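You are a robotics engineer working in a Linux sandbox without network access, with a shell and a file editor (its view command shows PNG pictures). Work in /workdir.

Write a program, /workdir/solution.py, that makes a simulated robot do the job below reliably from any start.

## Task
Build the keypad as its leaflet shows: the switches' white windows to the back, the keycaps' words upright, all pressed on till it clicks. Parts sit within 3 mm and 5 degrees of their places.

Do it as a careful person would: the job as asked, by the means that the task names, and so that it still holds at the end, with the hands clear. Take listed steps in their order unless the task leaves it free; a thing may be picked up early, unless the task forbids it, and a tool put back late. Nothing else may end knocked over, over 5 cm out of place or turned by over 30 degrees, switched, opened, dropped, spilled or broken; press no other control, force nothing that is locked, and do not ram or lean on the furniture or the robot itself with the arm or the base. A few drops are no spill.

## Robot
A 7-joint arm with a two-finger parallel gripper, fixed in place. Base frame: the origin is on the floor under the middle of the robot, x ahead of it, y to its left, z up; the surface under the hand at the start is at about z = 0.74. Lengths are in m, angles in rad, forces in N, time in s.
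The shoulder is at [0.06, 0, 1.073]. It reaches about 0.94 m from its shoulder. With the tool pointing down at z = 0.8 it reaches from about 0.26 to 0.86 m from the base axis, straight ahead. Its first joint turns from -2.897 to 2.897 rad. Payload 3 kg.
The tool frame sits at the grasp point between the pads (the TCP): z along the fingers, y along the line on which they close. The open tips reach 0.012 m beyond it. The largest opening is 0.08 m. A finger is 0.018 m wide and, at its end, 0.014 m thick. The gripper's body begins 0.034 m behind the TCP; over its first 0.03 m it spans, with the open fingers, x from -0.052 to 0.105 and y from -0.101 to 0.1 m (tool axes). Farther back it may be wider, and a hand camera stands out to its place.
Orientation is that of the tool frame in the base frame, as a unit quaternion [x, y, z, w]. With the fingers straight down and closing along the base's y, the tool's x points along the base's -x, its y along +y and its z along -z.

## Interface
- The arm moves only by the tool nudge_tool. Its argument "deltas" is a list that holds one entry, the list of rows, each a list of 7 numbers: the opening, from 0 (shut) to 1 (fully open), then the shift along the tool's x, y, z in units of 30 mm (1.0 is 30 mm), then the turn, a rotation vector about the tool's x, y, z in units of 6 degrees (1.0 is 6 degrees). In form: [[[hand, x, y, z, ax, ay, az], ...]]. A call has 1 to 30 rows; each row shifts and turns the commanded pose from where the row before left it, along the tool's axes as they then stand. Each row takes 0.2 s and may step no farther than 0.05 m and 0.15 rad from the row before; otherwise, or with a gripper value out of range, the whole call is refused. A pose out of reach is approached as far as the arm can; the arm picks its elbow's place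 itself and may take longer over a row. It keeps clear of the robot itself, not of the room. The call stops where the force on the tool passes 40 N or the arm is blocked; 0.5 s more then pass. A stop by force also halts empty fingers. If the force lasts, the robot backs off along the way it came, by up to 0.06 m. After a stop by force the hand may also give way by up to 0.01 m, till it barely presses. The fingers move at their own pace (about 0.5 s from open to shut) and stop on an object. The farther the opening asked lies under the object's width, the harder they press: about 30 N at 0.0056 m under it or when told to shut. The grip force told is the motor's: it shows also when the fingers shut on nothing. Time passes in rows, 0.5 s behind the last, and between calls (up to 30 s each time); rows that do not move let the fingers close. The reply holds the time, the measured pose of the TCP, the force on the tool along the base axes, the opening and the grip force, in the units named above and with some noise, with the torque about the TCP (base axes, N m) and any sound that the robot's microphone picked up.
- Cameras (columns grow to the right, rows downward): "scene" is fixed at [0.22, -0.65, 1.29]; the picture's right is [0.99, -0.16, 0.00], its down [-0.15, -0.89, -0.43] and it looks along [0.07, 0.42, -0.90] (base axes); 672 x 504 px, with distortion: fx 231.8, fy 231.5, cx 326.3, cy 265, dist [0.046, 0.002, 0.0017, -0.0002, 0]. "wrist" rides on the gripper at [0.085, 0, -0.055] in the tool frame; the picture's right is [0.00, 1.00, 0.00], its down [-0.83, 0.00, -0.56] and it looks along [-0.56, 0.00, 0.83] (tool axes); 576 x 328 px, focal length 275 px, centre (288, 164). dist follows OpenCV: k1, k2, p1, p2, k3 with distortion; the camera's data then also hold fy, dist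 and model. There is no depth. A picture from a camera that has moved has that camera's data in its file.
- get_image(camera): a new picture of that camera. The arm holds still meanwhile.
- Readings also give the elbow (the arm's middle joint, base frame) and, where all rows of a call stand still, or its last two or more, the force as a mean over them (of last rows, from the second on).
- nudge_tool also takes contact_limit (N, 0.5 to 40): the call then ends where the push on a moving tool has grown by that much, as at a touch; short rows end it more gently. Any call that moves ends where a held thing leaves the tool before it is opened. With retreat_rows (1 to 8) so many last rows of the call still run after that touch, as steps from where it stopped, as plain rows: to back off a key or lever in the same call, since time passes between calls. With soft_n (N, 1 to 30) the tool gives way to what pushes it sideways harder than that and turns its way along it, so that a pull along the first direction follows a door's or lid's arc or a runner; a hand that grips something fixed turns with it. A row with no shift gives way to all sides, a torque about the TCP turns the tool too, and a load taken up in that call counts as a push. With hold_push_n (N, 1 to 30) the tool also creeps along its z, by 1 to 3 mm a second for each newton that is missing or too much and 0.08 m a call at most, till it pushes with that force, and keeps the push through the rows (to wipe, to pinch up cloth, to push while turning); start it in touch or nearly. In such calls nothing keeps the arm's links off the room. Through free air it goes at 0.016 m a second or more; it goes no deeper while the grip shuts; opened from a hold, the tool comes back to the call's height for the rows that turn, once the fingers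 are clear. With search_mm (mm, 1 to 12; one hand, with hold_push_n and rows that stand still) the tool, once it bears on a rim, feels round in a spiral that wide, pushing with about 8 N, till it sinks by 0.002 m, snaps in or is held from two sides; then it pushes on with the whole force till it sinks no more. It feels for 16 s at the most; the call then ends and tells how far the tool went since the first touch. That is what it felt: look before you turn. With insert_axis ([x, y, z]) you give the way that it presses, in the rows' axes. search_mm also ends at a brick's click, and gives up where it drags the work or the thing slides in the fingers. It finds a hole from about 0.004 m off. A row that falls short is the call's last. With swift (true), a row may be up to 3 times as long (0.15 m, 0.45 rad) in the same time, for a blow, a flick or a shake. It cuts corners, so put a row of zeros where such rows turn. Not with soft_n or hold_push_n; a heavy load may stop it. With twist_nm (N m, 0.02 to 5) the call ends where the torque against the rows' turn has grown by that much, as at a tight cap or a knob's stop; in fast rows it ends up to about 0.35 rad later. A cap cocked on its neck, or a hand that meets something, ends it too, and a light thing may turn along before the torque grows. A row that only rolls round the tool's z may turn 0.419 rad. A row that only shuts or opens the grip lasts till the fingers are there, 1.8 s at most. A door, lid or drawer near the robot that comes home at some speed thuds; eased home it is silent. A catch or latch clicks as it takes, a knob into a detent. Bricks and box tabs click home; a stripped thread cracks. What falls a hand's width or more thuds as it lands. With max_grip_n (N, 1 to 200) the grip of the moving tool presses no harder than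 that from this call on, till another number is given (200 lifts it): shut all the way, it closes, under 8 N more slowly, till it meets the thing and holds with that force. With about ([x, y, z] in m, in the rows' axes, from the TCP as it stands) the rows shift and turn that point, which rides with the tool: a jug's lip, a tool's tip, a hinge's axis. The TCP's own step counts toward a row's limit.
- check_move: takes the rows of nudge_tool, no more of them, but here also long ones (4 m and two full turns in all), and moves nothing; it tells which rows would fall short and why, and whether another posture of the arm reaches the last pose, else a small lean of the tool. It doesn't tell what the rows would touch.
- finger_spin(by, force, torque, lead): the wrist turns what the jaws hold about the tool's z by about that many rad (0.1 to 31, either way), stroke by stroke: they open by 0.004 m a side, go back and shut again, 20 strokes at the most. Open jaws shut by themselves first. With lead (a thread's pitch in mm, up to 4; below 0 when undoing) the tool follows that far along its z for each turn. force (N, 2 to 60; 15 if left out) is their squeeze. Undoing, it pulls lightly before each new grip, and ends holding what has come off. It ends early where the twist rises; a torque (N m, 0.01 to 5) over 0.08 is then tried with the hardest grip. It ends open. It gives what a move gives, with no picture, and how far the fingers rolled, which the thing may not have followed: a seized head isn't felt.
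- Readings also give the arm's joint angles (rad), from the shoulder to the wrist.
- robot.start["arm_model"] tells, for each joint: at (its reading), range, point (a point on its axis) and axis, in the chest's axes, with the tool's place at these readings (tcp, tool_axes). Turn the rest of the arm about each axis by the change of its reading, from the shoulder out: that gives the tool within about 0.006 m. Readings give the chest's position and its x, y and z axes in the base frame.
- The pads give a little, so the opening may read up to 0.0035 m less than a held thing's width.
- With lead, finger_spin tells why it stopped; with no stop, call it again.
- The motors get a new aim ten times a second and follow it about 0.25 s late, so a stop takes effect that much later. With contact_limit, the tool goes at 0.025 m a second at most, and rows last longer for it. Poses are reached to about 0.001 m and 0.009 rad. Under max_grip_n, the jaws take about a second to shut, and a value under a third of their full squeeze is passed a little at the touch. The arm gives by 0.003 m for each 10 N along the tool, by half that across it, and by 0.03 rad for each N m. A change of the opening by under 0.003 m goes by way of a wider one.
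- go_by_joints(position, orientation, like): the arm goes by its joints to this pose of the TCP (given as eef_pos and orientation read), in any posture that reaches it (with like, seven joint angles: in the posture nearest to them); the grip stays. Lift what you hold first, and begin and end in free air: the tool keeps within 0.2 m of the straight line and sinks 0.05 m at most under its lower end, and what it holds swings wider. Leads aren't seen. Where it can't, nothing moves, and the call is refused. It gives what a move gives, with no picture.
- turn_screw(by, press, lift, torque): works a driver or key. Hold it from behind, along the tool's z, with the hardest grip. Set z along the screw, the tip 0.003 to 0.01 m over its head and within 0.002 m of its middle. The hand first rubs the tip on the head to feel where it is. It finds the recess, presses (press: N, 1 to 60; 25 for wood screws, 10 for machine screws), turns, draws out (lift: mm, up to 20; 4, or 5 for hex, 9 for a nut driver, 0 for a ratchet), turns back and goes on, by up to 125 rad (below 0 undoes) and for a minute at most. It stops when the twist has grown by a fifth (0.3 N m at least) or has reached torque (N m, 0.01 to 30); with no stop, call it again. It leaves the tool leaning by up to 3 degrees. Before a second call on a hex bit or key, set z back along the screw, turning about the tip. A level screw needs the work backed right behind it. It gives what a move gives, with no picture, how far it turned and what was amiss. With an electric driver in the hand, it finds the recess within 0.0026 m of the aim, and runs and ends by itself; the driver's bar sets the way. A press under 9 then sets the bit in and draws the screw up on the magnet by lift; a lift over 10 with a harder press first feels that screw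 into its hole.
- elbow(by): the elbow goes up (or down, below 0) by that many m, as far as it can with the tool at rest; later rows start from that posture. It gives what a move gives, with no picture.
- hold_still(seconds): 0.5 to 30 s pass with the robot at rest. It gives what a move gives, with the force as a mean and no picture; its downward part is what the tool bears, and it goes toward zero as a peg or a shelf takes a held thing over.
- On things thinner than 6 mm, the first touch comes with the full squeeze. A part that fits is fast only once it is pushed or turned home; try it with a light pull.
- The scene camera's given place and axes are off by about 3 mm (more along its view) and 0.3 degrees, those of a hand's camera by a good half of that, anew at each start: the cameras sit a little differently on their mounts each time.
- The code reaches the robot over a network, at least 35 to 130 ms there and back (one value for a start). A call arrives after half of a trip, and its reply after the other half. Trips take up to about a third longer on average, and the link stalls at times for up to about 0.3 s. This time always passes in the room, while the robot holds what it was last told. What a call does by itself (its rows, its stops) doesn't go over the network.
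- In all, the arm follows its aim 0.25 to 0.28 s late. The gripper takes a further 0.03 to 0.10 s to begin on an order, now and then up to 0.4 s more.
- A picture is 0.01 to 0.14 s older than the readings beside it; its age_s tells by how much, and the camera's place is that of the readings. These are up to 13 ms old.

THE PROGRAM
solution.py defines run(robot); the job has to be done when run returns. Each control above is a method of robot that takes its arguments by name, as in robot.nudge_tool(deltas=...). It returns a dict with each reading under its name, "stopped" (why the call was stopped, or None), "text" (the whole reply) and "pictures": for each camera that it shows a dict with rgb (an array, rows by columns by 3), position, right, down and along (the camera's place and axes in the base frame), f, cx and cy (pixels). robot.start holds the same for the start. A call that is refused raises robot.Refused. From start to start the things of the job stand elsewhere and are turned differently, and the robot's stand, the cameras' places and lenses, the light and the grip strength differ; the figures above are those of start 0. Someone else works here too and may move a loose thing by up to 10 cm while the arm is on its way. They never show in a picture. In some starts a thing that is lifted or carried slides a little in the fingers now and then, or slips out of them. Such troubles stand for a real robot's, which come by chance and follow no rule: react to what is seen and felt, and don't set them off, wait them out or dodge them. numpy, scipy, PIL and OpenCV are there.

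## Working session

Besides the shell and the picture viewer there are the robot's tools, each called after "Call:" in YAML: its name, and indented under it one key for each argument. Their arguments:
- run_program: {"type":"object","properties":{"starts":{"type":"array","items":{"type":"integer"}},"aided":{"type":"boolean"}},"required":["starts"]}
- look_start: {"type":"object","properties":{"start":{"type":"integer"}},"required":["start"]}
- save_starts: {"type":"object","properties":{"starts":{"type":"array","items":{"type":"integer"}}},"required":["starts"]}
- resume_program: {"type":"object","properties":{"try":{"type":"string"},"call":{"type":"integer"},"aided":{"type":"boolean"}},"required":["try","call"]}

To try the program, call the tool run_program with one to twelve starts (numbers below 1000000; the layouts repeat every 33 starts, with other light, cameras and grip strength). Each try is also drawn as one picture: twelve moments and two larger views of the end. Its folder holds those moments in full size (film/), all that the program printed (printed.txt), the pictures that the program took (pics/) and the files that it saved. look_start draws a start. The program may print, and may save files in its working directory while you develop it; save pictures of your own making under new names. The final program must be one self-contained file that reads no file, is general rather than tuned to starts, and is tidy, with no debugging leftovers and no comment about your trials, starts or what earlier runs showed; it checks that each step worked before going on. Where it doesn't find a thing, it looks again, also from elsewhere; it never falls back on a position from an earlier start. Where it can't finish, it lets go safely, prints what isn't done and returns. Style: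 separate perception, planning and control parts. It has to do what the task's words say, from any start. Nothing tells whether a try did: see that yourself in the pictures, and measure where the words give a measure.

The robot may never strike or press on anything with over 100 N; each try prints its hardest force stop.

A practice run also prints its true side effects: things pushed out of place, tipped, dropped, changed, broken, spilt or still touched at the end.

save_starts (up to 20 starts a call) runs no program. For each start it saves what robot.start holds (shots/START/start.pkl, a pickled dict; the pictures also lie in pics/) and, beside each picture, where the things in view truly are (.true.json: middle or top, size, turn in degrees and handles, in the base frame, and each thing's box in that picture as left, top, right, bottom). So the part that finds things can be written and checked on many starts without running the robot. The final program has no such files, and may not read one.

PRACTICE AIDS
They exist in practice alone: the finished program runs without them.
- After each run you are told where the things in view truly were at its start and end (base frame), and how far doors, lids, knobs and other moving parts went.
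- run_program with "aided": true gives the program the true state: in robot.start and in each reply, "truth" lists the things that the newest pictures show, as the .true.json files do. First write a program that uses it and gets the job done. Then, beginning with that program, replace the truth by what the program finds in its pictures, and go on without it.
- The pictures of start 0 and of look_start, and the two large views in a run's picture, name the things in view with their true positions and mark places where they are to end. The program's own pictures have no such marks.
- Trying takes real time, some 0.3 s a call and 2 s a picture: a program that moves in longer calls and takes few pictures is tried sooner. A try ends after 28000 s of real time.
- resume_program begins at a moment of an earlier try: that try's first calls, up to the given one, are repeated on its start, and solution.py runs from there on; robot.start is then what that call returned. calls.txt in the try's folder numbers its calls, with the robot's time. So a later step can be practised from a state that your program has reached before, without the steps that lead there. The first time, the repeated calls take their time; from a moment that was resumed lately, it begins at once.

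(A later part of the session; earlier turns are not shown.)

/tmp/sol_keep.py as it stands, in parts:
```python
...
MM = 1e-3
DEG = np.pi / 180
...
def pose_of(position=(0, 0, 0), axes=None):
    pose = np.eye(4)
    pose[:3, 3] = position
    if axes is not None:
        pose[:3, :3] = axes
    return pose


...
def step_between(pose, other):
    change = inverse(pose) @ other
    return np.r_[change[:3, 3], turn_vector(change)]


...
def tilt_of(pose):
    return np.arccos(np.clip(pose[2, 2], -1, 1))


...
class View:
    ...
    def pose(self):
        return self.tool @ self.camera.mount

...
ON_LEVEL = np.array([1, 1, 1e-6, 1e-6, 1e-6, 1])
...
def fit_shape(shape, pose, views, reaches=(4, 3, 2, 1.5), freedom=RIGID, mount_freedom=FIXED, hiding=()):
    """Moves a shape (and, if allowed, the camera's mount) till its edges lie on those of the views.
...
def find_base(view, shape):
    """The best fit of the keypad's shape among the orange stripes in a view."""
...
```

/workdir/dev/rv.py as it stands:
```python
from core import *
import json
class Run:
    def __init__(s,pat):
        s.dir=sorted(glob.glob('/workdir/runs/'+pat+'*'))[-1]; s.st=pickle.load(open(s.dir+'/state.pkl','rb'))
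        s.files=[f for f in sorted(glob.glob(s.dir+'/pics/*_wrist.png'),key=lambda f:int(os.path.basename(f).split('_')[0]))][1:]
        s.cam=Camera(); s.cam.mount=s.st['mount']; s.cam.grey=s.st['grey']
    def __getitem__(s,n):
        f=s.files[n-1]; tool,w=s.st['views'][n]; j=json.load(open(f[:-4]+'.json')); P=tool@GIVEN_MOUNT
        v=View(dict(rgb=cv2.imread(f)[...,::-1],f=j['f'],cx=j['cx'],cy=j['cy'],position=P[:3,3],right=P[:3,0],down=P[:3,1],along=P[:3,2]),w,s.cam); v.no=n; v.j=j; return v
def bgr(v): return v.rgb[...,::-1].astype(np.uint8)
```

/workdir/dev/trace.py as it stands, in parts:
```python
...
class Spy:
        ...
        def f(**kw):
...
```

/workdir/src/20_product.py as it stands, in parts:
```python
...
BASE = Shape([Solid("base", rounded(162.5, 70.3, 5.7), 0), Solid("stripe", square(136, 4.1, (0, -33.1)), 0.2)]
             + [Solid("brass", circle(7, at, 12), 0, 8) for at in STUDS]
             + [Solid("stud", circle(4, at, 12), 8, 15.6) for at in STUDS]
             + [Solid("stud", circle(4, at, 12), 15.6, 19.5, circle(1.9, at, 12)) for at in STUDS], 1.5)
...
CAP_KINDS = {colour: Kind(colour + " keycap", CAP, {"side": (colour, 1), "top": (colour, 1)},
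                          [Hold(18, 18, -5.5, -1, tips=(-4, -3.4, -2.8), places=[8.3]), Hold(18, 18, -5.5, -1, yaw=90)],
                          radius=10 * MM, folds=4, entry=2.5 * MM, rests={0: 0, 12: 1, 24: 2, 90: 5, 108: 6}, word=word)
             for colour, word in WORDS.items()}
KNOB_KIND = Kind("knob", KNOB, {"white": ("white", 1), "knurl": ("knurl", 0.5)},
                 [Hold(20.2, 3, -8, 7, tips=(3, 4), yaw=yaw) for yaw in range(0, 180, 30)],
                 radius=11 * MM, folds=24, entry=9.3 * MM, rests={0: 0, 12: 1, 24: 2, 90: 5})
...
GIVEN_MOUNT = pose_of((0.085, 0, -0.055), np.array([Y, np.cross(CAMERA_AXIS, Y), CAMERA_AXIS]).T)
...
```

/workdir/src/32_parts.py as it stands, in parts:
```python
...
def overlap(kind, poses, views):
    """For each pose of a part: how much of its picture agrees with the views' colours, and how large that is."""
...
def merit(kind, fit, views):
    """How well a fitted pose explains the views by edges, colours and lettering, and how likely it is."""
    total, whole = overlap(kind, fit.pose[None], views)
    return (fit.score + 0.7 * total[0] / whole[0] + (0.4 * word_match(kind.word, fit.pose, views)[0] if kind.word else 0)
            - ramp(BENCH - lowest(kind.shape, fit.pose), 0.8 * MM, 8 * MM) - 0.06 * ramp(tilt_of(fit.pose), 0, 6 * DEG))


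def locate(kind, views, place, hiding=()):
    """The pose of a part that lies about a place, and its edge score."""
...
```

```bash
cd /workdir; for d in runs/034*; do echo $d; grep -E "RESULT|MISHAP" $d/log.txt | cut -c19-150; done; head -40 runs/034_start87/log.txt | cut -c1-170
```

```text
runs/034_start58
ESULT first w 56.8 grip 26 0.72 [-0.2  0.7  1.9 -1.6] 0.71 [-0.2  0.7  1.9 -1.6] 0.71 [-0.2  0.7  1.9 -1.6]
ESULT alt w 57.0 grip 27 0.65 [ 0.7 -0.1 -0.  -0.4] 0.66 [ 0.7 -0.1 -0.  -0.4] 0.65 [ 0.7 -0.1 -0.  -0.4]
ISHAP the arm was stopped on its way [0.4711, 0.2759, 0.827] w 0.0001 q [0.237, 0.321, 0.321, 2.417, -0.201, 0.412, -0.85]
ESULT alt FAILED the arm was stopped on its way
ESULT D w 42.9 grip 44 0.62 [ 0.5 -0.2 -0.  -0.4] 0.62 [ 0.5 -0.2  0.  -0.4] 0.61 [ 0.5 -0.2 -0.  -0.4]
ESULT alt w 57.8 grip 8 0.71 [1.  0.2 0.1 0.5] 0.70 [0.9 0.2 0.1 0.5] 0.70 [1.  0.2 0.1 0.5]
ESULT A w 56.7 grip 27 0.69 [ 0.6  0.4 -0.4 -0.3] 0.69 [ 0.6  0.4 -0.4 -0.2] 0.69 [ 0.5  0.4 -0.4 -0.3]
ESULT alt w 56.9 grip 26 0.69 [ 0.2  0.1  0.2 -0.2] 0.69 [ 0.2  0.1  0.2 -0.2] 0.70 [ 0.2  0.1  0.2 -0.2]
ESULT alt w 56.8 grip 44 0.68 [ 0.1  0.2  0.3 -0.1] 0.68 [ 0.1  0.2  0.3 -0.1] 0.68 [ 0.1  0.2  0.3 -0.1]
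ESULT D w 42.7 grip 44 0.60 [ 0.4 -0.1 -0.3 -0. ] 0.60 [ 0.4 -0.1 -0.3 -0. ] 0.60 [ 0.4 -0.1 -0.3 -0. ]
ESULT alt w 57.1 grip 8 0.68 [ 0.5 -0.   0.1 -0.1] 0.68 [ 0.5 -0.   0.1 -0.1] 0.69 [ 0.5 -0.   0.1 -0.1]
ESULT A w 56.8 grip 26 0.69 [ 0.5 -0.  -0.1 -0.2] 0.69 [ 0.5 -0.1 -0.1 -0.2] 0.69 [ 0.5 -0.1 -0.1 -0.2]
ISHAP the arm was stopped on its way [0.4752, 0.2727, 0.8283] w 0.0114 q [0.25, 0.318, 0.3, 2.416, -0.183, 0.41, -0.862]
ESULT B FAILED the arm was stopped on its way
ISHAP the board is no longer as it was seen [0.4753, 0.2742, 0.7827] w 0.0648 q [0.045, 0.492, 0.459, 2.354, -0.52, 0.389, -0.565]
ESULT C FAILED the board is no longer as it was seen
RESULT D w 42.6 grip 44 0.64 [ 0.5  0.1 -0.1  0. ] 0.62 [ 0.4  0.1 -0.1  0. ] 0.63 [ 0.4  0.1 -0.1  0. ]
RESULT E w 57.4 grip 8 0.69 [ 0.5 -0.2  0.2 -0.1] 0.69 [ 0.5 -0.2  0.2 -0.1] 0.70 [ 0.5 -0.2  0.2 -0.1]
RESULT A w 56.9 grip 26 0.69 [ 0.5  0.  -0.3  0. ] 0.69 [ 0.5  0.  -0.3  0. ] 0.70 [ 0.5  0.  -0.3  0. ]
runs/034_start67
ESULT first w 57.1 grip 28 0.76 [ 0.4  0.3 -0.6 -0.1] 0.79 [ 0.4  0.3 -0.6 -0.2] 0.76 [ 0.4  0.3 -0.6 -0.1]
ESULT B w 57.2 grip 27 0.79 [ 0.7  0.4 -0.   0.1] 0.80 [0.7 0.4 0.  0.1] 0.79 [ 0.7  0.4 -0.   0.1]
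ESULT C w 57.1 grip 37 0.81 [ 0.2  0.1 -0.4  0. ] 0.82 [ 0.1  0.2 -0.3 -0. ] 0.81 [ 0.2  0.1 -0.4  0. ]
ESULT D w 42.6 grip 37 0.69 [ 0.4  0.6 -0.2  0.2] 0.68 [ 0.4  0.6 -0.1  0.2] 0.70 [ 0.4  0.6 -0.2  0.2]
ESULT alt w 57.4 grip 10 0.74 [ 0.2  0.  -0.1 -0.1] 0.74 [ 0.2  0.1 -0.1 -0.1] 0.75 [ 0.2  0.1 -0.1 -0.1]
ESULT A w 57.1 grip 29 0.82 [ 0.5  0.   0.2 -0.3] 0.84 [ 0.4  0.   0.3 -0.3] 0.83 [ 0.5  0.   0.2 -0.3]
ESULT alt w 57.0 grip 27 0.73 [-0.2  0.2 -0.2 -0.3] 0.73 [-0.1  0.2 -0.2 -0.3] 0.73 [-0.2  0.2 -0.2 -0.3]
ESULT alt w 56.6 grip 37 0.72 [-0.2  0.1 -0.3 -0.3] 0.72 [-0.1  0.1 -0.3 -0.3] 0.71 [-0.2  0.1 -0.3 -0.3]
ESULT D w 42.7 grip 37 0.70 [ 0.2  0.3 -0.1 -0. ] 0.72 [ 0.3  0.3 -0.1 -0. ] 0.70 [ 0.2  0.3 -0.1 -0. ]
ESULT alt w 57.1 grip 11 0.69 [-0.2  0.3 -0.3 -0.5] 0.71 [-0.2  0.3 -0.3 -0.5] 0.69 [-0.2  0.3 -0.3 -0.5]
ESULT alt w 56.8 grip 27 0.72 [ 0.4  0.3 -0.6 -0.3] 0.70 [ 0.3  0.3 -0.6 -0.3] 0.72 [ 0.4  0.3 -0.6 -0.3]
ESULT alt w 57.1 grip 27 0.72 [-0.2  0.3  0.1 -0.1] 0.72 [-0.3  0.3  0.1 -0.1] 0.72 [-0.2  0.3  0.1 -0.1]
ESULT alt w 56.6 grip 38 0.69 [-0.2  0.1 -0.1 -0.2] 0.70 [-0.1  0.1 -0.1 -0.2] 0.70 [-0.2  0.1 -0.1 -0.2]
ESULT D w 43.0 grip 36 0.70 [-0.   0.1 -0.1  0.1] 0.71 [ 0.1  0.1 -0.1  0.2] 0.70 [-0.   0.1 -0.1  0.1]
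RESULT alt w 57.5 grip 10 0.71 [-0.1  0.1 -0.1 -0.2] 0.71 [-0.   0.1 -0.1 -0.2] 0.72 [-0.1  0.1 -0.1 -0.2]
MISHAP there is no free way for the arm [0.5191, -0.252, 0.8292] w 0.0569 q [-0.449, 0.354, -0.051, 2.318, 0.089, 0.464, 1.791]
RESULT A FAILED there is no free way for the arm
runs/034_start69
ESULT first w 4.8 grip 26 0.86 [ 0.3  0.2 -2.8 -0.6] 0.85 [ 0.2  0.2 -2.8 -0.6] 0.86 [ 0.2  0.2 -2.7 -0.6]
ESULT alt w 56.7 grip 26 0.74 [-0.1  0.1 -0.5 -0.4] 0.73 [-0.2  0.1 -0.5 -0.4] 0.74 [-0.1  0.1 -0.5 -0.4]
ESULT alt w 56.7 grip 42 0.74 [-0.5  0.2 -0.  -0.1] 0.73 [-0.5  0.3 -0.  -0. ] 0.74 [-0.5  0.2 -0.  -0.1]
ESULT D w 42.9 grip 43 0.73 [-0.6  0.2  0.1  0. ] 0.73 [-0.6  0.2  0.1  0. ] 0.73 [-0.6  0.2  0.1  0. ]
ESULT alt w 57.5 grip 11 0.83 [-0.4  0.1 -0.2 -0.3] 0.83 [-0.4  0.1 -0.2 -0.3] 0.83 [-0.4  0.1 -0.2 -0.3]
ESULT alt w 56.9 grip 26 0.85 [-0.5  0.5  0.   0. ] 0.85 [-0.5  0.5  0.   0.1] 0.85 [-0.5  0.5  0.   0.1]
ISHAP the board is no longer as it was seen [0.4099, -0.2483, 0.7827] w 0.0657 q [-1.107, 0.36, 0.391, 2.576, -0.459, 0.276, -1.866]
ESULT alt FAILED the board is no longer as it was seen
ESULT alt w 56.6 grip 43 0.75 [-0.4  0.2 -0.3 -0.3] 0.73 [-0.4  0.3 -0.3 -0.3] 0.75 [-0.4  0.3 -0.3 -0.3]
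ESULT D w 42.6 grip 43 0.74 [-0.5  0.9 -0.4  0.3] 0.75 [-0.5  0.9 -0.4  0.3] 0.74 [-0.5  0.9 -0.4  0.3]
ESULT alt w 57.5 grip 8 0.76 [-0.4  0.4 -0.1 -0.2] 0.73 [-0.4  0.4 -0.1 -0.2] 0.76 [-0.4  0.4 -0.1 -0.2]
ESULT A w 56.6 grip 26 0.82 [-0.3  0.5  0.2  0.1] 0.82 [-0.4  0.5  0.2  0.1] 0.82 [-0.3  0.5  0.2  0.1]
ESULT alt w 56.8 grip 25 0.76 [-0.5  0.4  0.3 -0.3] 0.74 [-0.5  0.4  0.3 -0.3] 0.76 [-0.5  0.4  0.3 -0.3]
ESULT alt w 56.9 grip 43 0.73 [-0.4  0.4 -0.7 -0. ] 0.71 [-0.4  0.4 -0.6  0. ] 0.74 [-0.4  0.4 -0.6 -0. ]
RESULT D w 42.5 grip 43 0.74 [-0.1  0.1  0.1 -0.1] 0.74 [-0.1  0.1  0.1 -0.1] 0.74 [-0.1  0.1  0.1 -0.1]
RESULT alt w 57.4 grip 8 0.76 [ 0.1  0.1 -0.  -0.2] 0.76 [ 0.1  0.1 -0.  -0.2] 0.76 [ 0.1  0.1 -0.  -0.2]
RESULT A w 56.7 grip 26 0.83 [0.2 0.3 0.3 0.1] 0.79 [0.2 0.3 0.3 0.1] 0.83 [0.2 0.3 0.3 0.1]
runs/034_start70
ESULT first w 56.9 grip 23 0.73 [-0.1  0.4  0.4  0. ] 0.75 [-0.1  0.4  0.5  0. ] 0.72 [-0.1  0.4  0.5  0. ]
ESULT alt w 57.1 grip 23 0.76 [ 0.4  0.3 -0.8 -0.3] 0.74 [ 0.3  0.3 -0.8 -0.3] 0.76 [ 0.3  0.3 -0.8 -0.2]
ESULT alt w 57.1 grip 22 0.77 [ 0.4  0.1  0.1 -0. ] 0.76 [ 0.4  0.1  0.1 -0. ] 0.76 [ 0.4  0.1  0.1 -0. ]
ESULT D w 43.1 grip 23 0.72 [ 0.4 -0.3 -0.  -0.3] 0.72 [ 0.4 -0.3 -0.1 -0.4] 0.72 [ 0.4 -0.3 -0.1 -0.3]
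ESULT E w 57.3 grip 11 0.82 [ 0.9 -0.3 -0.1 -0. ] 0.81 [ 0.9 -0.3 -0.1 -0. ] 0.82 [ 0.9 -0.3 -0.1 -0. ]
ESULT A w 57.1 grip 23 0.80 [ 0.5  0.  -0.3 -0.4] 0.79 [ 0.5  0.  -0.3 -0.4] 0.80 [ 0.5 -0.  -0.3 -0.4]
ESULT alt w 57.1 grip 23 0.76 [ 0.6  0.3 -0.1 -0.3] 0.75 [ 0.6  0.2 -0.1 -0.3] 0.76 [ 0.6  0.2 -0.1 -0.3]
ESULT alt w 56.8 grip 23 0.77 [0.4 0.1 0.4 0. ] 0.78 [0.3 0.1 0.4 0.1] 0.77 [0.3 0.  0.4 0. ]
ESULT D w 42.8 grip 23 0.72 [ 0.1 -0.2 -0.3 -0.4] 0.74 [ 0.  -0.2 -0.3 -0.4] 0.73 [ 0.1 -0.2 -0.3 -0.4]
ESULT alt w 57.3 grip 12 0.75 [ 0.6  0.1  0.2 -0.3] 0.77 [ 0.6  0.1  0.2 -0.3] 0.76 [ 0.6  0.1  0.2 -0.3]
ESULT A w 56.8 grip 23 0.77 [ 0.4  0.  -0.6  0.1] 0.77 [ 0.3 -0.  -0.6  0.1] 0.78 [ 0.4 -0.  -0.6  0.1]
ESULT alt w 57.2 grip 23 0.79 [ 1.2  0.2 -0.6 -0.4] 0.78 [ 1.2  0.2 -0.6 -0.4] 0.79 [ 1.2  0.2 -0.6 -0.4]
ESULT C w 57.1 grip 23 0.76 [ 0.4  0.3 -0.2  0.1] 0.77 [ 0.4  0.3 -0.2  0.1] 0.76 [ 0.4  0.3 -0.2  0.1]
ESULT D w 42.9 grip 23 0.73 [ 0.1  0.2 -0.1 -0.1] 0.73 [ 0.1  0.2 -0.1 -0.1] 0.72 [ 0.1  0.2 -0.1 -0.1]
RESULT alt w 57.6 grip 11 0.77 [ 0.6  0.2 -0.5  0.1] 0.77 [ 0.6  0.2 -0.6  0.1] 0.76 [ 0.6  0.2 -0.6  0.1]
RESULT A w 57.2 grip 23 0.78 [ 0.5 -0.1  0.2  0. ] 0.78 [ 0.5 -0.1  0.2  0. ] 0.78 [ 0.5 -0.1  0.2  0. ]
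runs/034_start75
ESULT first w 4.8 grip 25 0.67 [-0.3 -0.2 -0.3 -0.1] 0.66 [-0.3 -0.3 -0.3 -0.2] 0.69 [-0.3 -0.3 -0.3 -0.2]
ISHAP the fingers do not hold the board as they should [0.4775, -0.1234, 0.7791] w 0.0168 q [-0.571, 0.354, 0.223, 2.569, -0.262, 0.
ESULT alt FAILED the fingers do not hold the board as they should
ESULT alt w 56.6 grip 40 0.74 [-0.7 -0.  -0.1  0.3] 0.73 [-0.7 -0.  -0.1  0.3] 0.74 [-0.7 -0.  -0.1  0.3]
ESULT D w 43.0 grip 41 0.74 [-0.2 -0.2 -0.1 -0.2] 0.73 [-0.2 -0.2 -0.1 -0.2] 0.74 [-0.2 -0.2 -0.1 -0.2]
ESULT alt w 57.7 grip 8 0.73 [-0.8 -0.  -0.  -0.1] 0.72 [-0.8 -0.  -0.  -0.1] 0.74 [-0.8 -0.  -0.  -0.1]
ISHAP the arm was stopped on its way [0.4264, -0.1574, 0.827] w 0.01 q [-0.744, 0.126, 0.314, 2.721, -0.028, 0.309, 1.166]
ESULT A FAILED the arm was stopped on its way
ESULT alt w 57.2 grip 24 0.72 [-1.   0.   0.2 -0.2] 0.72 [-1.1  0.   0.2 -0.2] 0.73 [-1.   0.   0.2 -0.2]
ISHAP the arm was stopped on its way [0.4287, -0.1543, 0.8282] w 0.0002 q [-0.401, 0.117, 0.009, 2.719, 0.065, 0.312, 1.114]
ESULT C FAILED the arm was stopped on its way
ESULT D w 42.6 grip 41 0.74 [-0.2  0.2 -0.3  0.2] 0.74 [-0.2  0.2 -0.2  0.2] 0.74 [-0.2  0.2 -0.3  0.1]
ESULT alt w 57.3 grip 11 0.74 [-1.3  0.   0.1 -0.1] 0.74 [-1.4  0.   0.1 -0.1] 0.75 [-1.4  0.   0.1 -0.1]
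ESULT A w 57.0 grip 24 0.84 [ 0.4  0.2 -0.5  0.2] 0.81 [ 0.4  0.2 -0.5  0.2] 0.84 [ 0.4  0.2 -0.5  0.2]
ESULT alt w 57.3 grip 24 0.74 [-1.1  0.  -0.3 -0.3] 0.75 [-1.1  0.  -0.3 -0.3] 0.74 [-1.1  0.  -0.3 -0.3]
RESULT alt w 56.9 grip 40 0.74 [-0.8  0.1  0.4 -0.2] 0.73 [-0.8  0.1  0.5 -0.2] 0.73 [-0.8  0.1  0.4 -0.2]
RESULT D w 42.8 grip 41 0.74 [-0.5 -0.1  0.1  0. ] 0.74 [-0.5 -0.1  0.   0. ] 0.74 [-0.5 -0.2  0.1  0. ]
RESULT E w 57.4 grip 8 0.81 [-0.3 -0.  -0.7 -0.1] 0.79 [-0.3 -0.  -0.6 -0.1] 0.81 [-0.3 -0.  -0.7 -0.1]
RESULT A w 57.0 grip 25 0.83 [ 0.1 -0.  -0.4 -0. ] 0.80 [ 0.2 -0.  -0.3 -0.1] 0.83 [ 0.1 -0.  -0.4 -0. ]
runs/034_start87
SHAP the base does not show where it was seen [0.5931, 0.3354, 0.8362] w 0.0797 q [0.878, 0.586, -0.265, 1.941, -0.501, 0.628, -1.29
ISHAP the base does not show where it was seen [0.5895, 0.3332, 0.8355] w 0.0797 q [0.768, 0.569, -0.147, 1.941, -0.602, 0.663, -1.2
ISHAP the base does not show where it was seen [0.5917, 0.333, 0.8368] w 0.0797 q [0.627, 0.565, 0.002, 1.929, -0.703, 0.702, -1.176
ISHAP the base does not show where it was seen [0.5908, 0.3335, 0.8382] w 0.0797 q [0.48, 0.572, 0.162, 1.918, -0.801, 0.752, -1.115
ISHAP the arm fell short [0.4822, 0.6822, 0.8444] w 0.0568 q [0.913, 1.344, 0.365, 0.497, -0.367, 1.354, -2.824]
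ESULT first FAILED the arm fell short
ESULT B w 57.1 grip 28 0.80 [-0.2 -0.4 -0.1 -0.1] 0.80 [-0.2 -0.4 -0.2 -0.1] 0.80 [-0.2 -0.4 -0.1 -0.1]
ESULT alt w 56.8 grip 34 0.68 [-0.7  0.4  0.7 -0.1] 0.70 [-0.7  0.4  0.7 -0.1] 0.69 [-0.7  0.4  0.7 -0.1]
ESULT D w 42.7 grip 34 0.69 [-0.8 -0.2 -0.1 -0.4] 0.69 [-0.8 -0.3 -0.1 -0.3] 0.69 [-0.8 -0.3 -0.1 -0.4]
ESULT alt w 57.3 grip 9 0.69 [-0.2 -0.2 -0.3 -0.2] 0.71 [-0.2 -0.2 -0.3 -0.1] 0.70 [-0.2 -0.2 -0.3 -0.2]
RESULT A w 56.9 grip 28 0.79 [-0.3 -0.2  0.3 -0. ] 0.79 [-0.2 -0.2  0.2 -0. ] 0.80 [-0.3 -0.2  0.2 -0. ]
MISHAP the arm was stopped on its way [0.2648, 0.4784, 0.8293] w 0.0055 q [0.688, 0.389, 0.443, 2.32, -0.311, 0.482, -0.977]
RESULT alt FAILED the arm was stopped on its way
MISHAP there is no free way for the arm [0.2726, 0.4689, 0.8282] w 0.0569 q [1.319, 0.344, -0.161, 2.346, 0.173, 0.452, 1.834]
RESULT alt FAILED there is no free way for the arm
MISHAP the arm was stopped on its way [0.2657, 0.4586, 0.7661] w 0.0 q [1.307, 0.49, -0.129, 2.344, 0.178, 0.321, 1.813]
MISHAP the arm was stopped on its way [0.3353, 0.517, 0.8534] w 0.0001 q [1.136, 0.431, -0.058, 2.098, 0.075, 0.604, 1.82]
RESULT D FAILED the arm was stopped on its way
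RESULT E w 57.2 grip 10 0.80 [-0.1 -0.2  0.3 -0.3] 0.78 [-0.  -0.2  0.2 -0.4] 0.80 [-0.1 -0.2  0.3 -0.3]
RESULT A w 56.8 grip 28 0.79 [ 0.1 -0.   0.2 -0.1] 0.81 [ 0.1 -0.1  0.1  0. ] 0.79 [ 0.1 -0.1  0.1 -0. ]
RESULT alt w 56.9 grip 29 0.69 [-0.6 -0.1 -0.1  0. ] 0.71 [-0.5 -0.1 -0.   0.1] 0.69 [-0.6 -0.1 -0.1  0. ]
RESULT alt w 56.9 grip 34 0.80 [-0.4 -0.3  0.7 -0.4] 0.81 [-0.4 -0.4  0.6 -0.3] 0.79 [-0.5 -0.3  0.6 -0.4]
RESULT D w 43.0 grip 34 0.68 [ 2.3 -0.1  0.7 -1. ] 0.68 [ 2.2 -0.1  0.6 -1. ] 0.68 [ 2.2 -0.2  0.6 -1. ]
RESULT alt w 57.7 grip 10 0.68 [-0.5 -0.1 -0.2  0.2] 0.69 [-0.5 -0.1 -0.2  0.2] 0.69 [-0.6 -0.1 -0.2  0.2]
RESULT A w 56.9 grip 29 0.80 [-0.4  0.1 -0.4 -0.1] 0.79 [-0.4  0.1 -0.4 -0.1] 0.80 [-0.4  0.1 -0.4 -0.1]
[   2    4s p1]   find_base 0.71 [609.1 318.8 752. ] yaw -44.6 tilt 0.0
[  14   27s p6]   fit get_bearings [2, 3, 4, 5, 6] score 0.50 moved [ 1.87  1.39 -0.   -0.   -0.   -0.67]
[  14   27s p6] MISHAP the base does not show where it was seen [0.5931, 0.3354, 0.8362] w 0.0797 q [0.878, 0.586, -0.265, 1.941, -0.501, 0.628, -1.299]
[  29   51s p12] survey [7, 8, 9, 10, 11, 12] keypad [609.1 318.8 752. ] yaw -44.6 tilt 0.0 leaflet [  4.9 262.    0. ] yaw -1.5 tilt 0.0
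[  31   58s p13]   find_base 0.68 [608.1 316.1 752. ] yaw -44.9 tilt 0.0
[  42   79s p18]   fit get_bearings [14, 15, 16, 17, 18] score 0.30 moved [-1.03  1.96 -0.    0.    0.    0.01]
[  42   79s p18] MISHAP the base does not show where it was seen [0.5895, 0.3332, 0.8355] w 0.0797 q [0.768, 0.569, -0.147, 1.941, -0.602, 0.663, -1.229]
[  56  102s p24] survey [19, 20, 21, 22, 23, 24] keypad [608.1 316.1 752. ] yaw -44.9 tilt 0.0 leaflet [  0.9 264.1   0. ] yaw -1.5 tilt 0.0
[  58  108s p25]   find_base 0.72 [608.3 316.3 752. ] yaw -44.9 tilt 0.0
[  69  129s p30]   fit get_bearings [26, 27, 28, 29, 30] score 0.30 moved [-0.81  1.73 -0.    0.    0.    0.08]
[  69  129s p30] MISHAP the base does not show where it was seen [0.5917, 0.333, 0.8368] w 0.0797 q [0.627, 0.565, 0.002, 1.929, -0.703, 0.702, -1.176]
[  87  156s p36] survey [31, 32, 33, 34, 35, 36] keypad [608.3 316.3 752. ] yaw -44.9 tilt 0.0 leaflet [  0.9 264.1   0. ] yaw -1.5 tilt 0.0
[  89  162s p37]   find_base 0.70 [608.3 316.1 752. ] yaw -45.0 tilt 0.0
[ 100  183s p42]   fit get_bearings [38, 39, 40, 41, 42] score 0.30 moved [-1.04  1.9  -0.    0.    0.    0.1 ]
[ 100  183s p42] MISHAP the base does not show where it was seen [0.5908, 0.3335, 0.8382] w 0.0797 q [0.48, 0.572, 0.162, 1.918, -0.801, 0.752, -1.115]
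[ 115  207s p48] survey [43, 44, 45, 46, 47, 48] keypad [608.3 316.1 752. ] yaw -45.0 tilt 0.0 leaflet [  0.9 264.1   0. ] yaw -1.5 tilt 0.0
[ 117  213s p49]   find_base 0.00 [0. 0. 0.] yaw 0.0 tilt 0.0
[ 119  217s p50]   find_base 0.71 [608.9 318.4 752. ] yaw -44.6 tilt 0.0
[ 130  237s p55]   fit get_bearings [51, 52, 53, 54, 55] score 0.76 moved [ 0.1   3.8  -0.   -0.    0.   -0.77]
[ 144  260s p61] survey [56, 57, 58, 59, 60, 61] keypad [611.6 321.  752. ] yaw -45.4 tilt 0.0 leaflet [  0.9 262.1   0. ] yaw -1.5 tilt 0.0
[ 149  272s p63]   seen board [62, 63] [455.5 600.7 744. ] yaw 44.4 tilt 1.7 edge 0.72 ov 0.87  belief 2.35
[ 149  272s p63]   grasp MOUNTS hold 0 r 0.720 twist 168 lean 2 pitch 0 askew 0 open 7.0 tip [ 0.  -2.6]
[ 149  272s p63] TRIAL first
[ 152  286s p64]   fit pick [64] score 0.75 moved [ 0.16 -0.26 -0.86 -0.36 -0.06  0.03]
[ 152  286s p64]   fit pick [62, 63, 64] score 0.70 moved [ 0.21 -0.25 -0.72 -0.43 -0.14  0.03]
[ 159  295s p64]   picked w 56.8 off [-0.68  0.   -0.05]
[ 162  299s p65]    TEXT ['out of reach, approached as far as the arm can: row 4 (row 4: the arm is stretched; short by 0.021 m and 0.0 rad)'] [0.901, 1.326, 0.377, 0.534
[ 163  300s p65]    TEXT ['out of reach, approached as far as the arm can: row 1 (row 1: the arm is stretched; short by 0.019 m and 0.0 rad)'] [0.913, 1.344, 0.363, 0.497
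[ 164  301s p65]    TEXT ['out of reach, approached as far as the arm can: row 1 (row 1: the arm is stretched; short by 0.019 m and 0.0 rad)'] [0.913, 1.344, 0.365, 0.497
[ 164  301s p65] MISHAP the arm fell short [0.4822, 0.6822, 0.8444] w 0.0568 q [0.913, 1.344, 0.365, 0.497, -0.367, 1.354, -2.824]
[ 164  301s p65] RESULT first FAILED the arm fell short
[ 167  309s p65]   let go [282.8 464.8 753.9] yaw -45.6 tilt 179.7 F [0.3 0.2 1.3]
[ 186  340s p72]   fit follow_keypad [72] score 0.71 moved [-0.49  0.04 -0.   -0.   -0.   -0.04]
[ 186  340s p72] survey [66, 67, 68, 69, 70, 71] keypad [611.3 321.4 752. ] yaw -45.4 tilt 0.0 leaflet [  0.9 262.1   0. ] yaw -1.5 tilt 0.0
[ 190  349s p74]   seen board [73, 74] [282.9 463.5 743.7] yaw -45.7 tilt 1.1 edge 0.76 ov 0.93  belief 2.54
[ 190  349s p74]   grasp MOUNTS hold 0 r 0.514 twist -110 lean 1 pitch 0 askew 0 open 7.0 tip [ 0.  -2.7]
[ 190  349s p74] TRIAL B
[ 193  360s p75]   fit pick [75] score 0.75 moved [ 0.08  0.28 -0.55  0.22 -0.08  0.08]
[ 193  360s p75]   fit pick [73, 74, 75] score 0.73 moved [-0.03  0.22 -0.4   0.25  0.05  0.02]
[ 200  370s p75]   picked w 57.1 off [-0.75  0.    0.47]
```

```bash
cd /workdir; grep -h -B4 -A8 "no longer as it was" runs/034_start58/log.txt runs/034_start69/log.txt | grep -v "survey\|follow" | cut -c1-170; echo; grep -h -B3 -A12 "no free way" runs/034_start87/log.txt | cut -c1-200; grep -h -B3 "no free way" runs/033_start7[14]/log.txt | cut -c1-200
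```

```text
[ 320  595s p94]   seen board [93, 94] [475.5 274.8 744.8] yaw -93.6 tilt 1.3 edge 0.56 ov 0.83  belief 1.57
[ 320  595s p94]   grasp MOUNTS hold 0 r 0.498 twist 53 lean 1 pitch 0 askew 0 open 7.0 tip [ 0.  -2.7]
[ 320  595s p94] TRIAL C
[ 322  605s p95]   fit pick [95] score 0.03 moved [-0.02 -0.14 -0.01 -0.02 -0.03  0.24]
[ 322  605s p95] MISHAP the board is no longer as it was seen [0.4753, 0.2742, 0.7827] w 0.0648 q [0.045, 0.492, 0.459, 2.354, -0.52, 0.389, -0.565]
[ 322  605s p95] RESULT C FAILED the board is no longer as it was seen
[ 344  649s p104]   seen board [103, 104] [381.2 259.7 743.2] yaw -89.8 tilt 1.3 edge 0.77 ov 0.69  belief 2.59
[ 344  649s p104]   grasp MOUNTS hold 0 r 0.386 twist 57 lean 1 pitch 0 askew 0 open 7.0 tip [0.  0.8]
[ 344  649s p104] TRIAL D
[ 346  658s p105]   fit pick [105] score 0.80 moved [ 0.09 -0.07  0.39 -0.22  0.33  0.07]
[ 346  658s p105]   fit pick [103, 104, 105] score 0.77 moved [ 0.02 -0.08  0.27 -0.18  0.26  0.08]
[ 353  668s p105]   picked w 42.6 off [-0.53  0.   -0.55]
--
[ 171  320s p51]   grasp rest 0 hold 0 r 0.431 twist -54 lean 1 pitch 0 askew 0 open 7.0 tip [ 0.  -2.3]
[ 171  320s p51]   grasp MOUNTS hold 0 r 0.431 twist 126 lean 1 pitch 0 askew 0 open 7.0 tip [ 0. -2.]
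[ 171  320s p51] TRIAL alt
[ 174  333s p52]   fit pick [52] score 0.11 moved [0.27 0.03 0.03 0.93 0.38 0.38]
[ 174  333s p52] MISHAP the board is no longer as it was seen [0.4099, -0.2483, 0.7827] w 0.0657 q [-1.107, 0.36, 0.391, 2.576, -0.459, 0.276, -1.866]
[ 174  333s p52] RESULT alt FAILED the board is no longer as it was seen
[ 195  373s p61]   seen board [60, 61] [ 435.1 -306.1  743.2] yaw -90.0 tilt 1.3 edge 0.84 ov 0.85  belief 2.97
[ 195  373s p61]   grasp rest 0 hold 0 r 0.484 twist 129 lean 1 pitch 0 askew 0 open 7.0 tip [ 0.  -2.3]
[ 195  373s p61]   grasp MOUNTS hold 0 r 0.484 twist 129 lean 1 pitch 0 askew 0 open 7.0 tip [ 0. -2.]
[ 195  373s p61] TRIAL alt
[ 198  387s p62]   fit pick [62] score 0.82 moved [ 0.15 -0.06  0.29 -0.09  0.08 -0.02]
[ 198  387s p62]   fit pick [60, 61, 62] score 0.82 moved [ 0.04 -0.04  0.12 -0.06  0.12 -0.02]

[ 341  626s p115]   fit pick [115] score 0.72 moved [ 0.34 -0.07  0.28 -0.24 -0.39  0.06]
[ 341  626s p115]   fit pick [113, 114, 115] score 0.74 moved [ 0.12 -0.05  0.4  -0.26 -0.21  0.01]
[ 348  636s p115]   picked w 56.9 off [ 0.96  0.   -0.57]
[ 350  638s p116] MISHAP there is no free way for the arm [0.2726, 0.4689, 0.8282] w 0.0569 q [1.319, 0.344, -0.161, 2.346, 0.173, 0.452, 1.834]
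[ 350  638s p116] RESULT alt FAILED there is no free way for the arm
[ 352  642s p116]    stopped stopped in row 6: the held thing left the tool; the commanded pose is now the measured one [0.2657, 0.4586, 0.7661] [0.0, -1.3, -0.4]
[ 352  642s p116] MISHAP the arm was stopped on its way [0.2657, 0.4586, 0.7661] w 0.0 q [1.307, 0.49, -0.129, 2.344, 0.178, 0.321, 1.813]
[ 352  642s p116]   let go [265.7 458.6 766.1] yaw 134.7 tilt 179.5 F [ 0.28 -0.14 -0.32]
[ 369  671s p123]   fit follow_keypad [123] score 0.68 moved [ 0.07 -0.04 -0.   -0.   -0.    0.01]
[ 369  671s p123] survey [117, 118, 119, 120, 121, 122] keypad [611.5 321.2 752. ] yaw -45.4 tilt 0.0 leaflet [  0.9 262.1   0. ] yaw -1.5 tilt 0.0
[ 374  683s p125]   seen board [124, 125] [276.4 451.6 743. ] yaw -45.7 tilt 1.6 edge 0.74 ov 0.81  belief 2.45
[ 374  683s p125]   grasp MOUNTS hold 0 r 0.487 twist -105 lean 2 pitch 0 askew 0 open 7.0 tip [0.  0.8]
[ 374  683s p125] TRIAL D
[ 376  689s p126]   fit pick [126] score 0.71 moved [-0.28  0.27 -0.28 -0.08 -0.68 -0.02]
[ 376  689s p126]   fit pick [124, 125, 126] score 0.69 moved [-0.16  0.14 -0.15  0.19 -0.29  0.02]
[ 378  693s p126]    stopped stopped in row 9: the force on the tool changed by as much as was asked; the commanded pose now lies on the ro [0.3122, 0.4192, 0.7545] [0.1, -0.4, 0.4]
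[ 384  701s p126]   picked w 42.8 off [-0.92  0.   -0.08]
[ 508  967s p109]   grasp rest -12 hold 0 r 0.547 twist -84 lean 19 pitch 60 askew 0 open 7.0 tip [-3.    1.95]
[ 510  978s p110]   fit pick [110] score 0.24 moved [ 0.92 -0.21  0.16 -0.34  0.95  0.91]
[ 510  978s p110] MISHAP the white keycap is no longer as it was seen [0.4717, 0.3525, 0.7893] w 0.025 q [1.164, 0.527, -0.44, 2.346, -0.365, 0.105, 1.922]
[ 512  981s p110] MISHAP there is no free way for the arm [0.4718, 0.3525, 0.8142] w 0.025 q [1.25, 0.469, -0.506, 2.374, -0.239, 0.143, 1.806]
--
[ 374  664s p80]   fit pick [80] score 0.72 moved [ 0.38 -0.52  0.73 -1.34  2.85  0.31]
[ 374  664s p80]   fit pick [78, 79, 80] score 0.65 moved [-0.13 -0.42  0.77 -1.05  0.69  0.61]
[ 378  671s p80]   picked w 15.2 off [ 0.19  0.   -0.16]
[ 378  671s p80] MISHAP there is no free way for the arm [0.3468, 0.2835, 0.7802] w 0.0152 q [0.939, 0.295, -0.115, 2.663, 0.236, 0.215, 0.595]
```

```bash
cd /workdir/dev; cat > t5.py <<'E'
from rv import *
import re
def calib(views,pose):
    camera=views[0].camera; trials=[]
    for x,y in [(0,0),(0,4),(0,-4),(4,0),(-4,0),(4,4),(-4,4),(4,-4),(-4,-4)]:
        camera.mount=GIVEN_MOUNT
        fit=fit_shape(BASE,pose@pose_of((x*MM,y*MM,0)),views,(8,6,4,3,2,1.5,1.5),ON_LEVEL,np.repeat([2*MM,3e-3],3))
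        trials.append((fit.score,step_between(GIVEN_MOUNT,camera.mount)[:3]*1e3,fit.pose))
    return trials
for pat,first in [('034_start87',2),('034_start87',14),('034_start58',2),('034_start70',2),('033_start72',2),('033_start84',2)]:
    R=Run(pat); log=open(R.dir+'/log.txt').read()
    m=[l for l in log.split('\n') if 'get_bearings' in l][0 if first==2 else 1]; ns=eval(re.search(r'get_bearings (\[.*?\])',m).group(1))
    views=[R[n] for n in ns]; R.cam.mount=GIVEN_MOUNT
    p=find_base(R[ns[0]-1],BASE).pose
    each=[find_base(v,BASE) for v in views]
    print(pat,ns,'far',(step_between(R.st['frame'],p)*[1e3,1e3,1e3,57,57,57])[[0,1,5]],'each',[(round(f.score,2),(step_between(R.st['frame'],f.pose)*[1e3,1e3,1e3,57,57,57])[[0,1,5]].round(1).tolist()) for f in each])
    t=time.time(); tr=calib(views,p); print('   ',[round(a[0],2) for a in tr],max(tr,key=lambda a:a[0])[1],'%.1fs'%(time.time()-t))
E
python t5.py 2>&1 | sed 's/np.float64//g'
```

```text
034_start87 [2, 3, 4, 5, 6] far [-0.26 -3.36  0.84] each [((0.6), [-0.3, -0.9, 0.3]), ((0.49), [-15.8, -0.2, 0.5]), ((0.47), [-1.4, -2.5, 0.8]), ((0.47), [12.0, 1.3, 0.4]), ((0.62), [0.3, 1.1, 0.3])]
    [(0.73), (0.73), (0.28), (0.73), (0.73), (0.73), (0.73), (0.3), (0.31)] [ 1.3   0.9  -2.26] 2.2s
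034_start87 [14, 15, 16, 17, 18] far [ 1.03 -6.03  0.45] each [((0.62), [-0.2, -1.2, 0.4]), ((0.48), [-16.3, -0.2, 0.5]), ((0.52), [-1.2, -2.9, 0.8]), ((0.48), [11.7, 1.4, 0.4]), ((0.62), [0.5, 0.9, 0.3])]
    [(0.73), (0.73), (0.26), (0.73), (0.48), (0.73), (0.73), (0.19), (0.23)] [ 0.85  1.13 -2.34] 2.3s
034_start58 [2, 3, 4, 5, 6] far [ 0.4   2.03 -0.05] each [((0.71), [0.4, 1.2, 0.1]), ((0.6), [-14.8, -0.6, 0.2]), ((0.66), [0.0, 1.7, -0.1]), ((0.47), [10.7, 0.3, 0.1]), ((0.76), [-1.0, 0.3, 0.1])]
    [(0.77), (0.4), (0.77), (0.77), (0.77), (0.4), (0.39), (0.77), (0.77)] [ 0.87 -1.5   0.3 ] 2.3s
034_start70 [2, 3, 4, 5, 6] far [ 0.46 -1.34  0.53] each [((0.76), [1.0, 0.4, 0.3]), ((0.54), [-14.8, -1.2, 0.5]), ((0.51), [1.1, 0.1, 0.1]), ((0.59), [10.7, 1.7, 0.3]), ((0.71), [-0.6, 1.5, 0.3])]
    [(0.79), (0.79), (0.79), (0.79), (0.79), (0.79), (0.79), (0.42), (0.79)] [ 1.79 -0.72 -1.42] 2.2s
033_start72 [3, 4, 5, 6, 7] far [-0.37 -1.67  0.38] each [((0.57), [-0.3, -1.9, 0.2]), ((0.55), [-14.1, 0.4, 0.3]), ((0.45), [-1.7, -2.1, -0.0]), ((0.47), [14.2, -1.0, 0.2]), ((0.58), [2.5, -1.1, 0.2])]
    [(0.78), (0.78), (0.78), (0.78), (0.78), (0.78), (0.78), (0.78), (0.78)] [-0.4   2.13  2.86] 2.1s
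033_start84 [3, 4, 5, 6, 7] far [ 0.38 -1.5   0.45] each [((0.7), [0.8, -0.4, 0.3]), ((0.56), [-15.9, -1.0, 0.5]), ((0.71), [0.7, -0.4, 0.2]), ((0.52), [12.0, 1.1, 0.2]), ((0.75), [0.5, 1.0, 0.2])]
    [(0.74), (0.74), (0.5), (0.74), (0.74), (0.74), (0.74), (0.38), (0.34)] [ 1.44  0.46 -0.11] 2.2s
```

```bash
cd /workdir/dev; grep -h "seen white keycap\|seen knob" ../runs/033*/log.txt ../runs/030*/log.txt | cut -c1-150 | head -50; cat > t6.py <<'E'
from rv import *
import re
from multiprocessing import Pool
def job(a):
    pat,name,ns,pos=a; R=Run(pat); views=[R[n] for n in ns]; out=[]
    for kind in (CAP_KINDS['white'],KNOB_KIND):
        f=locate(kind,views,np.array(pos)*MM); o=overlap(kind,f.pose[None],views)
        out.append('%s tilt %3.0f edge %.2f ov %.2f merit %.2f'%(kind.name[:4],tilt_of(f.pose)/DEG,f.score,o[0][0]/o[1][0],merit(kind,f,views)))
    return pat,name,ns,out
jobs=[]
for d in sorted(glob.glob('/workdir/runs/033*')+glob.glob('/workdir/runs/030*')):
    seen=[]
    for l in open(d+'/log.txt'):
        m=re.search(r'seen (white keycap|knob) (\[.*?\]) \[(.*?)\]',l)
        if m and os.path.exists(d+'/state.pkl'):
            pos=[float(x) for x in m.group(3).split()]
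            if len(eval(m.group(2)))==2 and len(seen)<4: seen.append(pos); jobs.append((os.path.basename(d),m.group(1),eval(m.group(2)),pos))
with Pool(6) as p:
    for r in p.imap(job,jobs): print(*r)
E
nproc; OMP_NUM_THREADS=1 python t6.py
```

```text
[ 397  736s p91]   seen white keycap [90, 91] [ -10.9 -547.9  752.4] yaw -169.9 tilt 72.3 edge 0.45 ov 0.88 word 0.57 0.26 belief 1.02
[ 419  783s p101]   seen white keycap [100, 101] [  -9.6 -548.5  749.4] yaw -123.6 tilt 118.3 edge 0.54 ov 0.82 word 0.00 0.00 belief 1.43
[ 442  830s p111]   seen white keycap [110, 111] [  -7.2 -548.3  752.3] yaw -76.5 tilt 86.1 edge 0.49 ov 0.85 word 0.00 0.00 belief 1.19
[ 465  879s p121]   seen white keycap [120, 121] [ 308.9 -682.9  753.6] yaw 134.0 tilt 77.4 edge 0.44 ov 0.87 word 0.46 0.33 belief 0.95
[ 467  888s p122]   seen white keycap [120, 121, 122] [ 306.4 -683.5  754.5] yaw 103.3 tilt 66.8 edge 0.43 ov 0.76 word 0.30 0.03 belief 0.90
[ 470  902s p123]   seen white keycap [120, 121, 122, 123] [ 306.5 -683.   754.5] yaw -173.4 tilt 42.9 edge 0.35 ov 0.69 word 0.30 0.21 belief 0.51
[ 477  924s p125]   seen white keycap [124, 125] [ -10.8 -547.4  752.2] yaw 70.1 tilt 78.5 edge 0.47 ov 0.89 word 0.00 0.00 belief 1.11
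[ 500  971s p135]   seen white keycap [134, 135] [ 309.1 -682.9  753.3] yaw 133.1 tilt 75.3 edge 0.41 ov 0.88 word 0.30 0.22 belief 0.82
[ 502  980s p136]   seen white keycap [134, 135, 136] [ 306.8 -683.8  755. ] yaw -70.4 tilt 42.4 edge 0.35 ov 0.74 word 0.36 0.05 belief 0.48
[ 505  995s p137]   seen white keycap [134, 135, 136, 137] [ 306.4 -683.1  754.6] yaw -174.0 tilt 42.9 edge 0.37 ov 0.69 word 0.27 0.20 belief 0.62
[ 450  842s p91]   seen white keycap [90, 91] [853.8 264.5 752.9] yaw -65.1 tilt 42.3 edge 0.45 ov 0.73 word 0.25 -0.01 belief 1.00
[ 480  904s p101]   seen white keycap [100, 101] [852.  264.5 752.1] yaw -153.4 tilt 115.4 edge 0.48 ov 0.66 word 0.36 0.48 belief 1.17
[ 498  941s p104]   seen white keycap [103, 104] [513.5 221.3 751.5] yaw -82.4 tilt 114.4 edge 0.49 ov 0.84 word 0.00 0.00 belief 1.22
[ 528  998s p114]   seen white keycap [113, 114] [513.7 221.6 753.6] yaw -158.4 tilt 51.4 edge 0.50 ov 0.74 word 0.43 0.00 belief 1.27
[ 557 1050s p124]   seen white keycap [123, 124] [514.6 221.  751.1] yaw -158.7 tilt 75.4 edge 0.49 ov 0.88 word 0.00 0.00 belief 1.22
[ 580 1097s p134]   seen white keycap [133, 134] [513.6 221.6 753.7] yaw -59.5 tilt 51.9 edge 0.49 ov 0.75 word 0.36 0.19 belief 1.18
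[ 478  913s p99]   seen white keycap [98, 99] [481.2 351.7 752.3] yaw -92.7 tilt 98.8 edge 0.50 ov 0.84 word 0.00 0.00 belief 1.25
[ 508  967s p109]   seen white keycap [108, 109] [480.6 354.1 752.9] yaw -79.7 tilt 75.3 edge 0.46 ov 0.82 word 0.00 0.00 belief 1.06
[ 533 1020s p119]   seen white keycap [118, 119] [482.5 354.5 750. ] yaw -67.6 tilt 108.0 edge 0.53 ov 0.82 word 0.00 0.00 belief 1.39
[ 562 1072s p129]   seen white keycap [128, 129] [482.4 354.9 752.7] yaw -17.9 tilt 96.2 edge 0.50 ov 0.82 word 0.00 0.00 belief 1.24
[ 527  971s p111]   seen white keycap [110, 111] [719.9 274.7 755.1] yaw -50.7 tilt 41.2 edge 0.35 ov 0.79 word 0.35 0.22 belief 0.50
[ 529  980s p112]   seen white keycap [110, 111, 112] [720.1 275.4 752.5] yaw -11.1 tilt 121.6 edge 0.42 ov 0.80 word 0.00 0.00 belief 0.86
[ 531  989s p113]   seen white keycap [110, 111, 112, 113] [719.8 275.3 756.2] yaw -27.5 tilt 0.0 edge 0.24 ov 0.69 word 0.20 0.24 belief -0.61
[ 536 1005s p115]   seen white keycap [114, 115] [850.5 297.4 753.9] yaw -169.4 tilt 126.4 edge 0.50 ov 0.67 word 0.00 0.00 belief 1.25
[ 567 1066s p125]   seen white keycap [124, 125] [720.4 274.5 753.8] yaw -45.7 tilt 47.3 edge 0.34 ov 0.82 word 0.33 0.25 belief 0.47
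[ 569 1075s p126]   seen white keycap [124, 125, 126] [720.3 274.9 754.4] yaw -43.5 tilt 45.2 edge 0.31 ov 0.77 word 0.37 0.25 belief 0.30
[ 571 1084s p127]   seen white keycap [124, 125, 126, 127] [718.7 275.6 753.6] yaw 20.7 tilt 134.6 edge 0.42 ov 0.72 word 0.00 0.00 belief 0.85
[ 605 1152s p137]   seen white keycap [136, 137] [719.9 275.3 754.2] yaw 12.9 tilt 0.0 edge 0.27 ov 0.81 word 0.29 0.18 belief -0.24
[ 609 1164s p139]   seen white keycap [138, 139] [850.5 297.  755.4] yaw -149.2 tilt 124.8 edge 0.48 ov 0.73 word 0.00 0.00 belief 1.13
[ 634 1212s p149]   seen white keycap [148, 149] [720.  275.7 753.1] yaw -13.4 tilt 116.9 edge 0.47 ov 0.86 word 0.00 0.00 belief 1.09
[ 663 1269s p159]   seen white keycap [158, 159] [727.3 269.  755.2] yaw -43.2 tilt 50.0 edge 0.42 ov 0.81 word 0.31 0.25 belief 0.86
[ 665 1279s p160]   seen white keycap [158, 159, 160] [726.2 270.  754.7] yaw -154.6 tilt 42.8 edge 0.31 ov 0.76 word 0.35 0.09 belief 0.29
[ 667 1290s p161]   seen white keycap [158, 159, 160, 161] [727.9 268.7 754.1] yaw -32.1 tilt 45.5 edge 0.32 ov 0.70 word 0.23 0.23 belief 0.37
[ 671 1306s p163]   seen white keycap [162, 163] [851.  298.  753.8] yaw -162.1 tilt 121.4 edge 0.52 ov 0.72 word 0.00 0.00 belief 1.35
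[ 416  829s p94]   seen white keycap [93, 94] [ 421.3 -100.   745.7] yaw -72.3 tilt 0.0 edge 0.62 ov 0.93 word 0.87 0.49 belief 1.83
[ 591 1193s p135]   seen knob [134, 135] [ 491.9 -126.8  748.1] yaw -25.4 tilt 0.0 edge 0.66 ov 0.77  belief 2.06
[ 620 1244s p140]   seen knob [139, 140] [ 564.1 -312.1  753.9] yaw 0.5 tilt 0.0 edge 0.72 ov 0.82  belief 2.34
2
030_start69 white keycap [93, 94] ['whit tilt   0 edge 0.62 ov 0.93 merit 1.62', 'knob tilt   0 edge 0.23 ov 0.61 merit 0.66']
030_start69 knob [134, 135] ['whit tilt  70 edge 0.46 ov 0.83 merit 1.05', 'knob tilt   0 edge 0.66 ov 0.77 merit 1.19']
030_start69 knob [139, 140] ['whit tilt 125 edge 0.46 ov 0.78 merit 0.95', 'knob tilt   0 edge 0.72 ov 0.82 merit 1.29']
033_start67 white keycap [90, 91] ['whit tilt  73 edge 0.48 ov 0.87 merit 1.28', 'knob tilt   0 edge 0.60 ov 0.80 merit 1.16']
033_start67 white keycap [100, 101] ['whit tilt 112 edge 0.52 ov 0.86 merit 1.06', 'knob tilt   0 edge 0.64 ov 0.80 merit 1.20']
033_start67 white keycap [110, 111] ['whit tilt  87 edge 0.47 ov 0.88 merit 1.03', 'knob tilt   0 edge 0.65 ov 0.78 merit 1.20']
033_start67 white keycap [120, 121] ['whit tilt  79 edge 0.44 ov 0.86 merit 1.14', 'knob tilt   0 edge 0.60 ov 0.82 merit 1.17']
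033_start70 white keycap [90, 91] ['whit tilt  43 edge 0.48 ov 0.73 merit 1.03', 'knob tilt   0 edge 0.61 ov 0.78 merit 1.15']
033_start70 white keycap [100, 101] ['whit tilt 116 edge 0.52 ov 0.65 merit 1.07', 'knob tilt   0 edge 0.54 ov 0.75 merit 1.07']
033_start70 white keycap [103, 104] ['whit tilt 114 edge 0.50 ov 0.84 merit 1.03', 'knob tilt   0 edge 0.65 ov 0.78 merit 1.20']
033_start70 white keycap [113, 114] ['whit tilt  74 edge 0.47 ov 0.83 merit 1.00', 'knob tilt   0 edge 0.65 ov 0.78 merit 1.20']
033_start71 white keycap [98, 99] ['whit tilt  97 edge 0.49 ov 0.84 merit 1.02', 'knob tilt   0 edge 0.54 ov 0.80 merit 1.10']
033_start71 white keycap [108, 109] ['whit tilt  70 edge 0.47 ov 0.80 merit 1.01', 'knob tilt   0 edge 0.57 ov 0.77 merit 1.11']
033_start71 white keycap [118, 119] ['whit tilt 106 edge 0.50 ov 0.84 merit 1.02', 'knob tilt   0 edge 0.60 ov 0.78 merit 1.14']
033_start71 white keycap [128, 129] ['whit tilt  96 edge 0.50 ov 0.83 merit 1.01', 'knob tilt   0 edge 0.54 ov 0.79 merit 1.10']
033_start74 white keycap [110, 111] ['whit tilt  43 edge 0.34 ov 0.80 merit 0.99', 'knob tilt   0 edge 0.54 ov 0.83 merit 1.12']
033_start74 white keycap [114, 115] ['whit tilt 114 edge 0.48 ov 0.75 merit 1.15', 'knob tilt   0 edge 0.59 ov 0.81 merit 1.15']
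033_start74 white keycap [124, 125] ['whit tilt  47 edge 0.35 ov 0.80 merit 1.00', 'knob tilt   0 edge 0.60 ov 0.84 merit 1.19']
033_start74 white keycap [136, 137] ['whit tilt 112 edge 0.44 ov 0.81 merit 0.95', 'knob tilt   0 edge 0.56 ov 0.87 merit 1.17']
```

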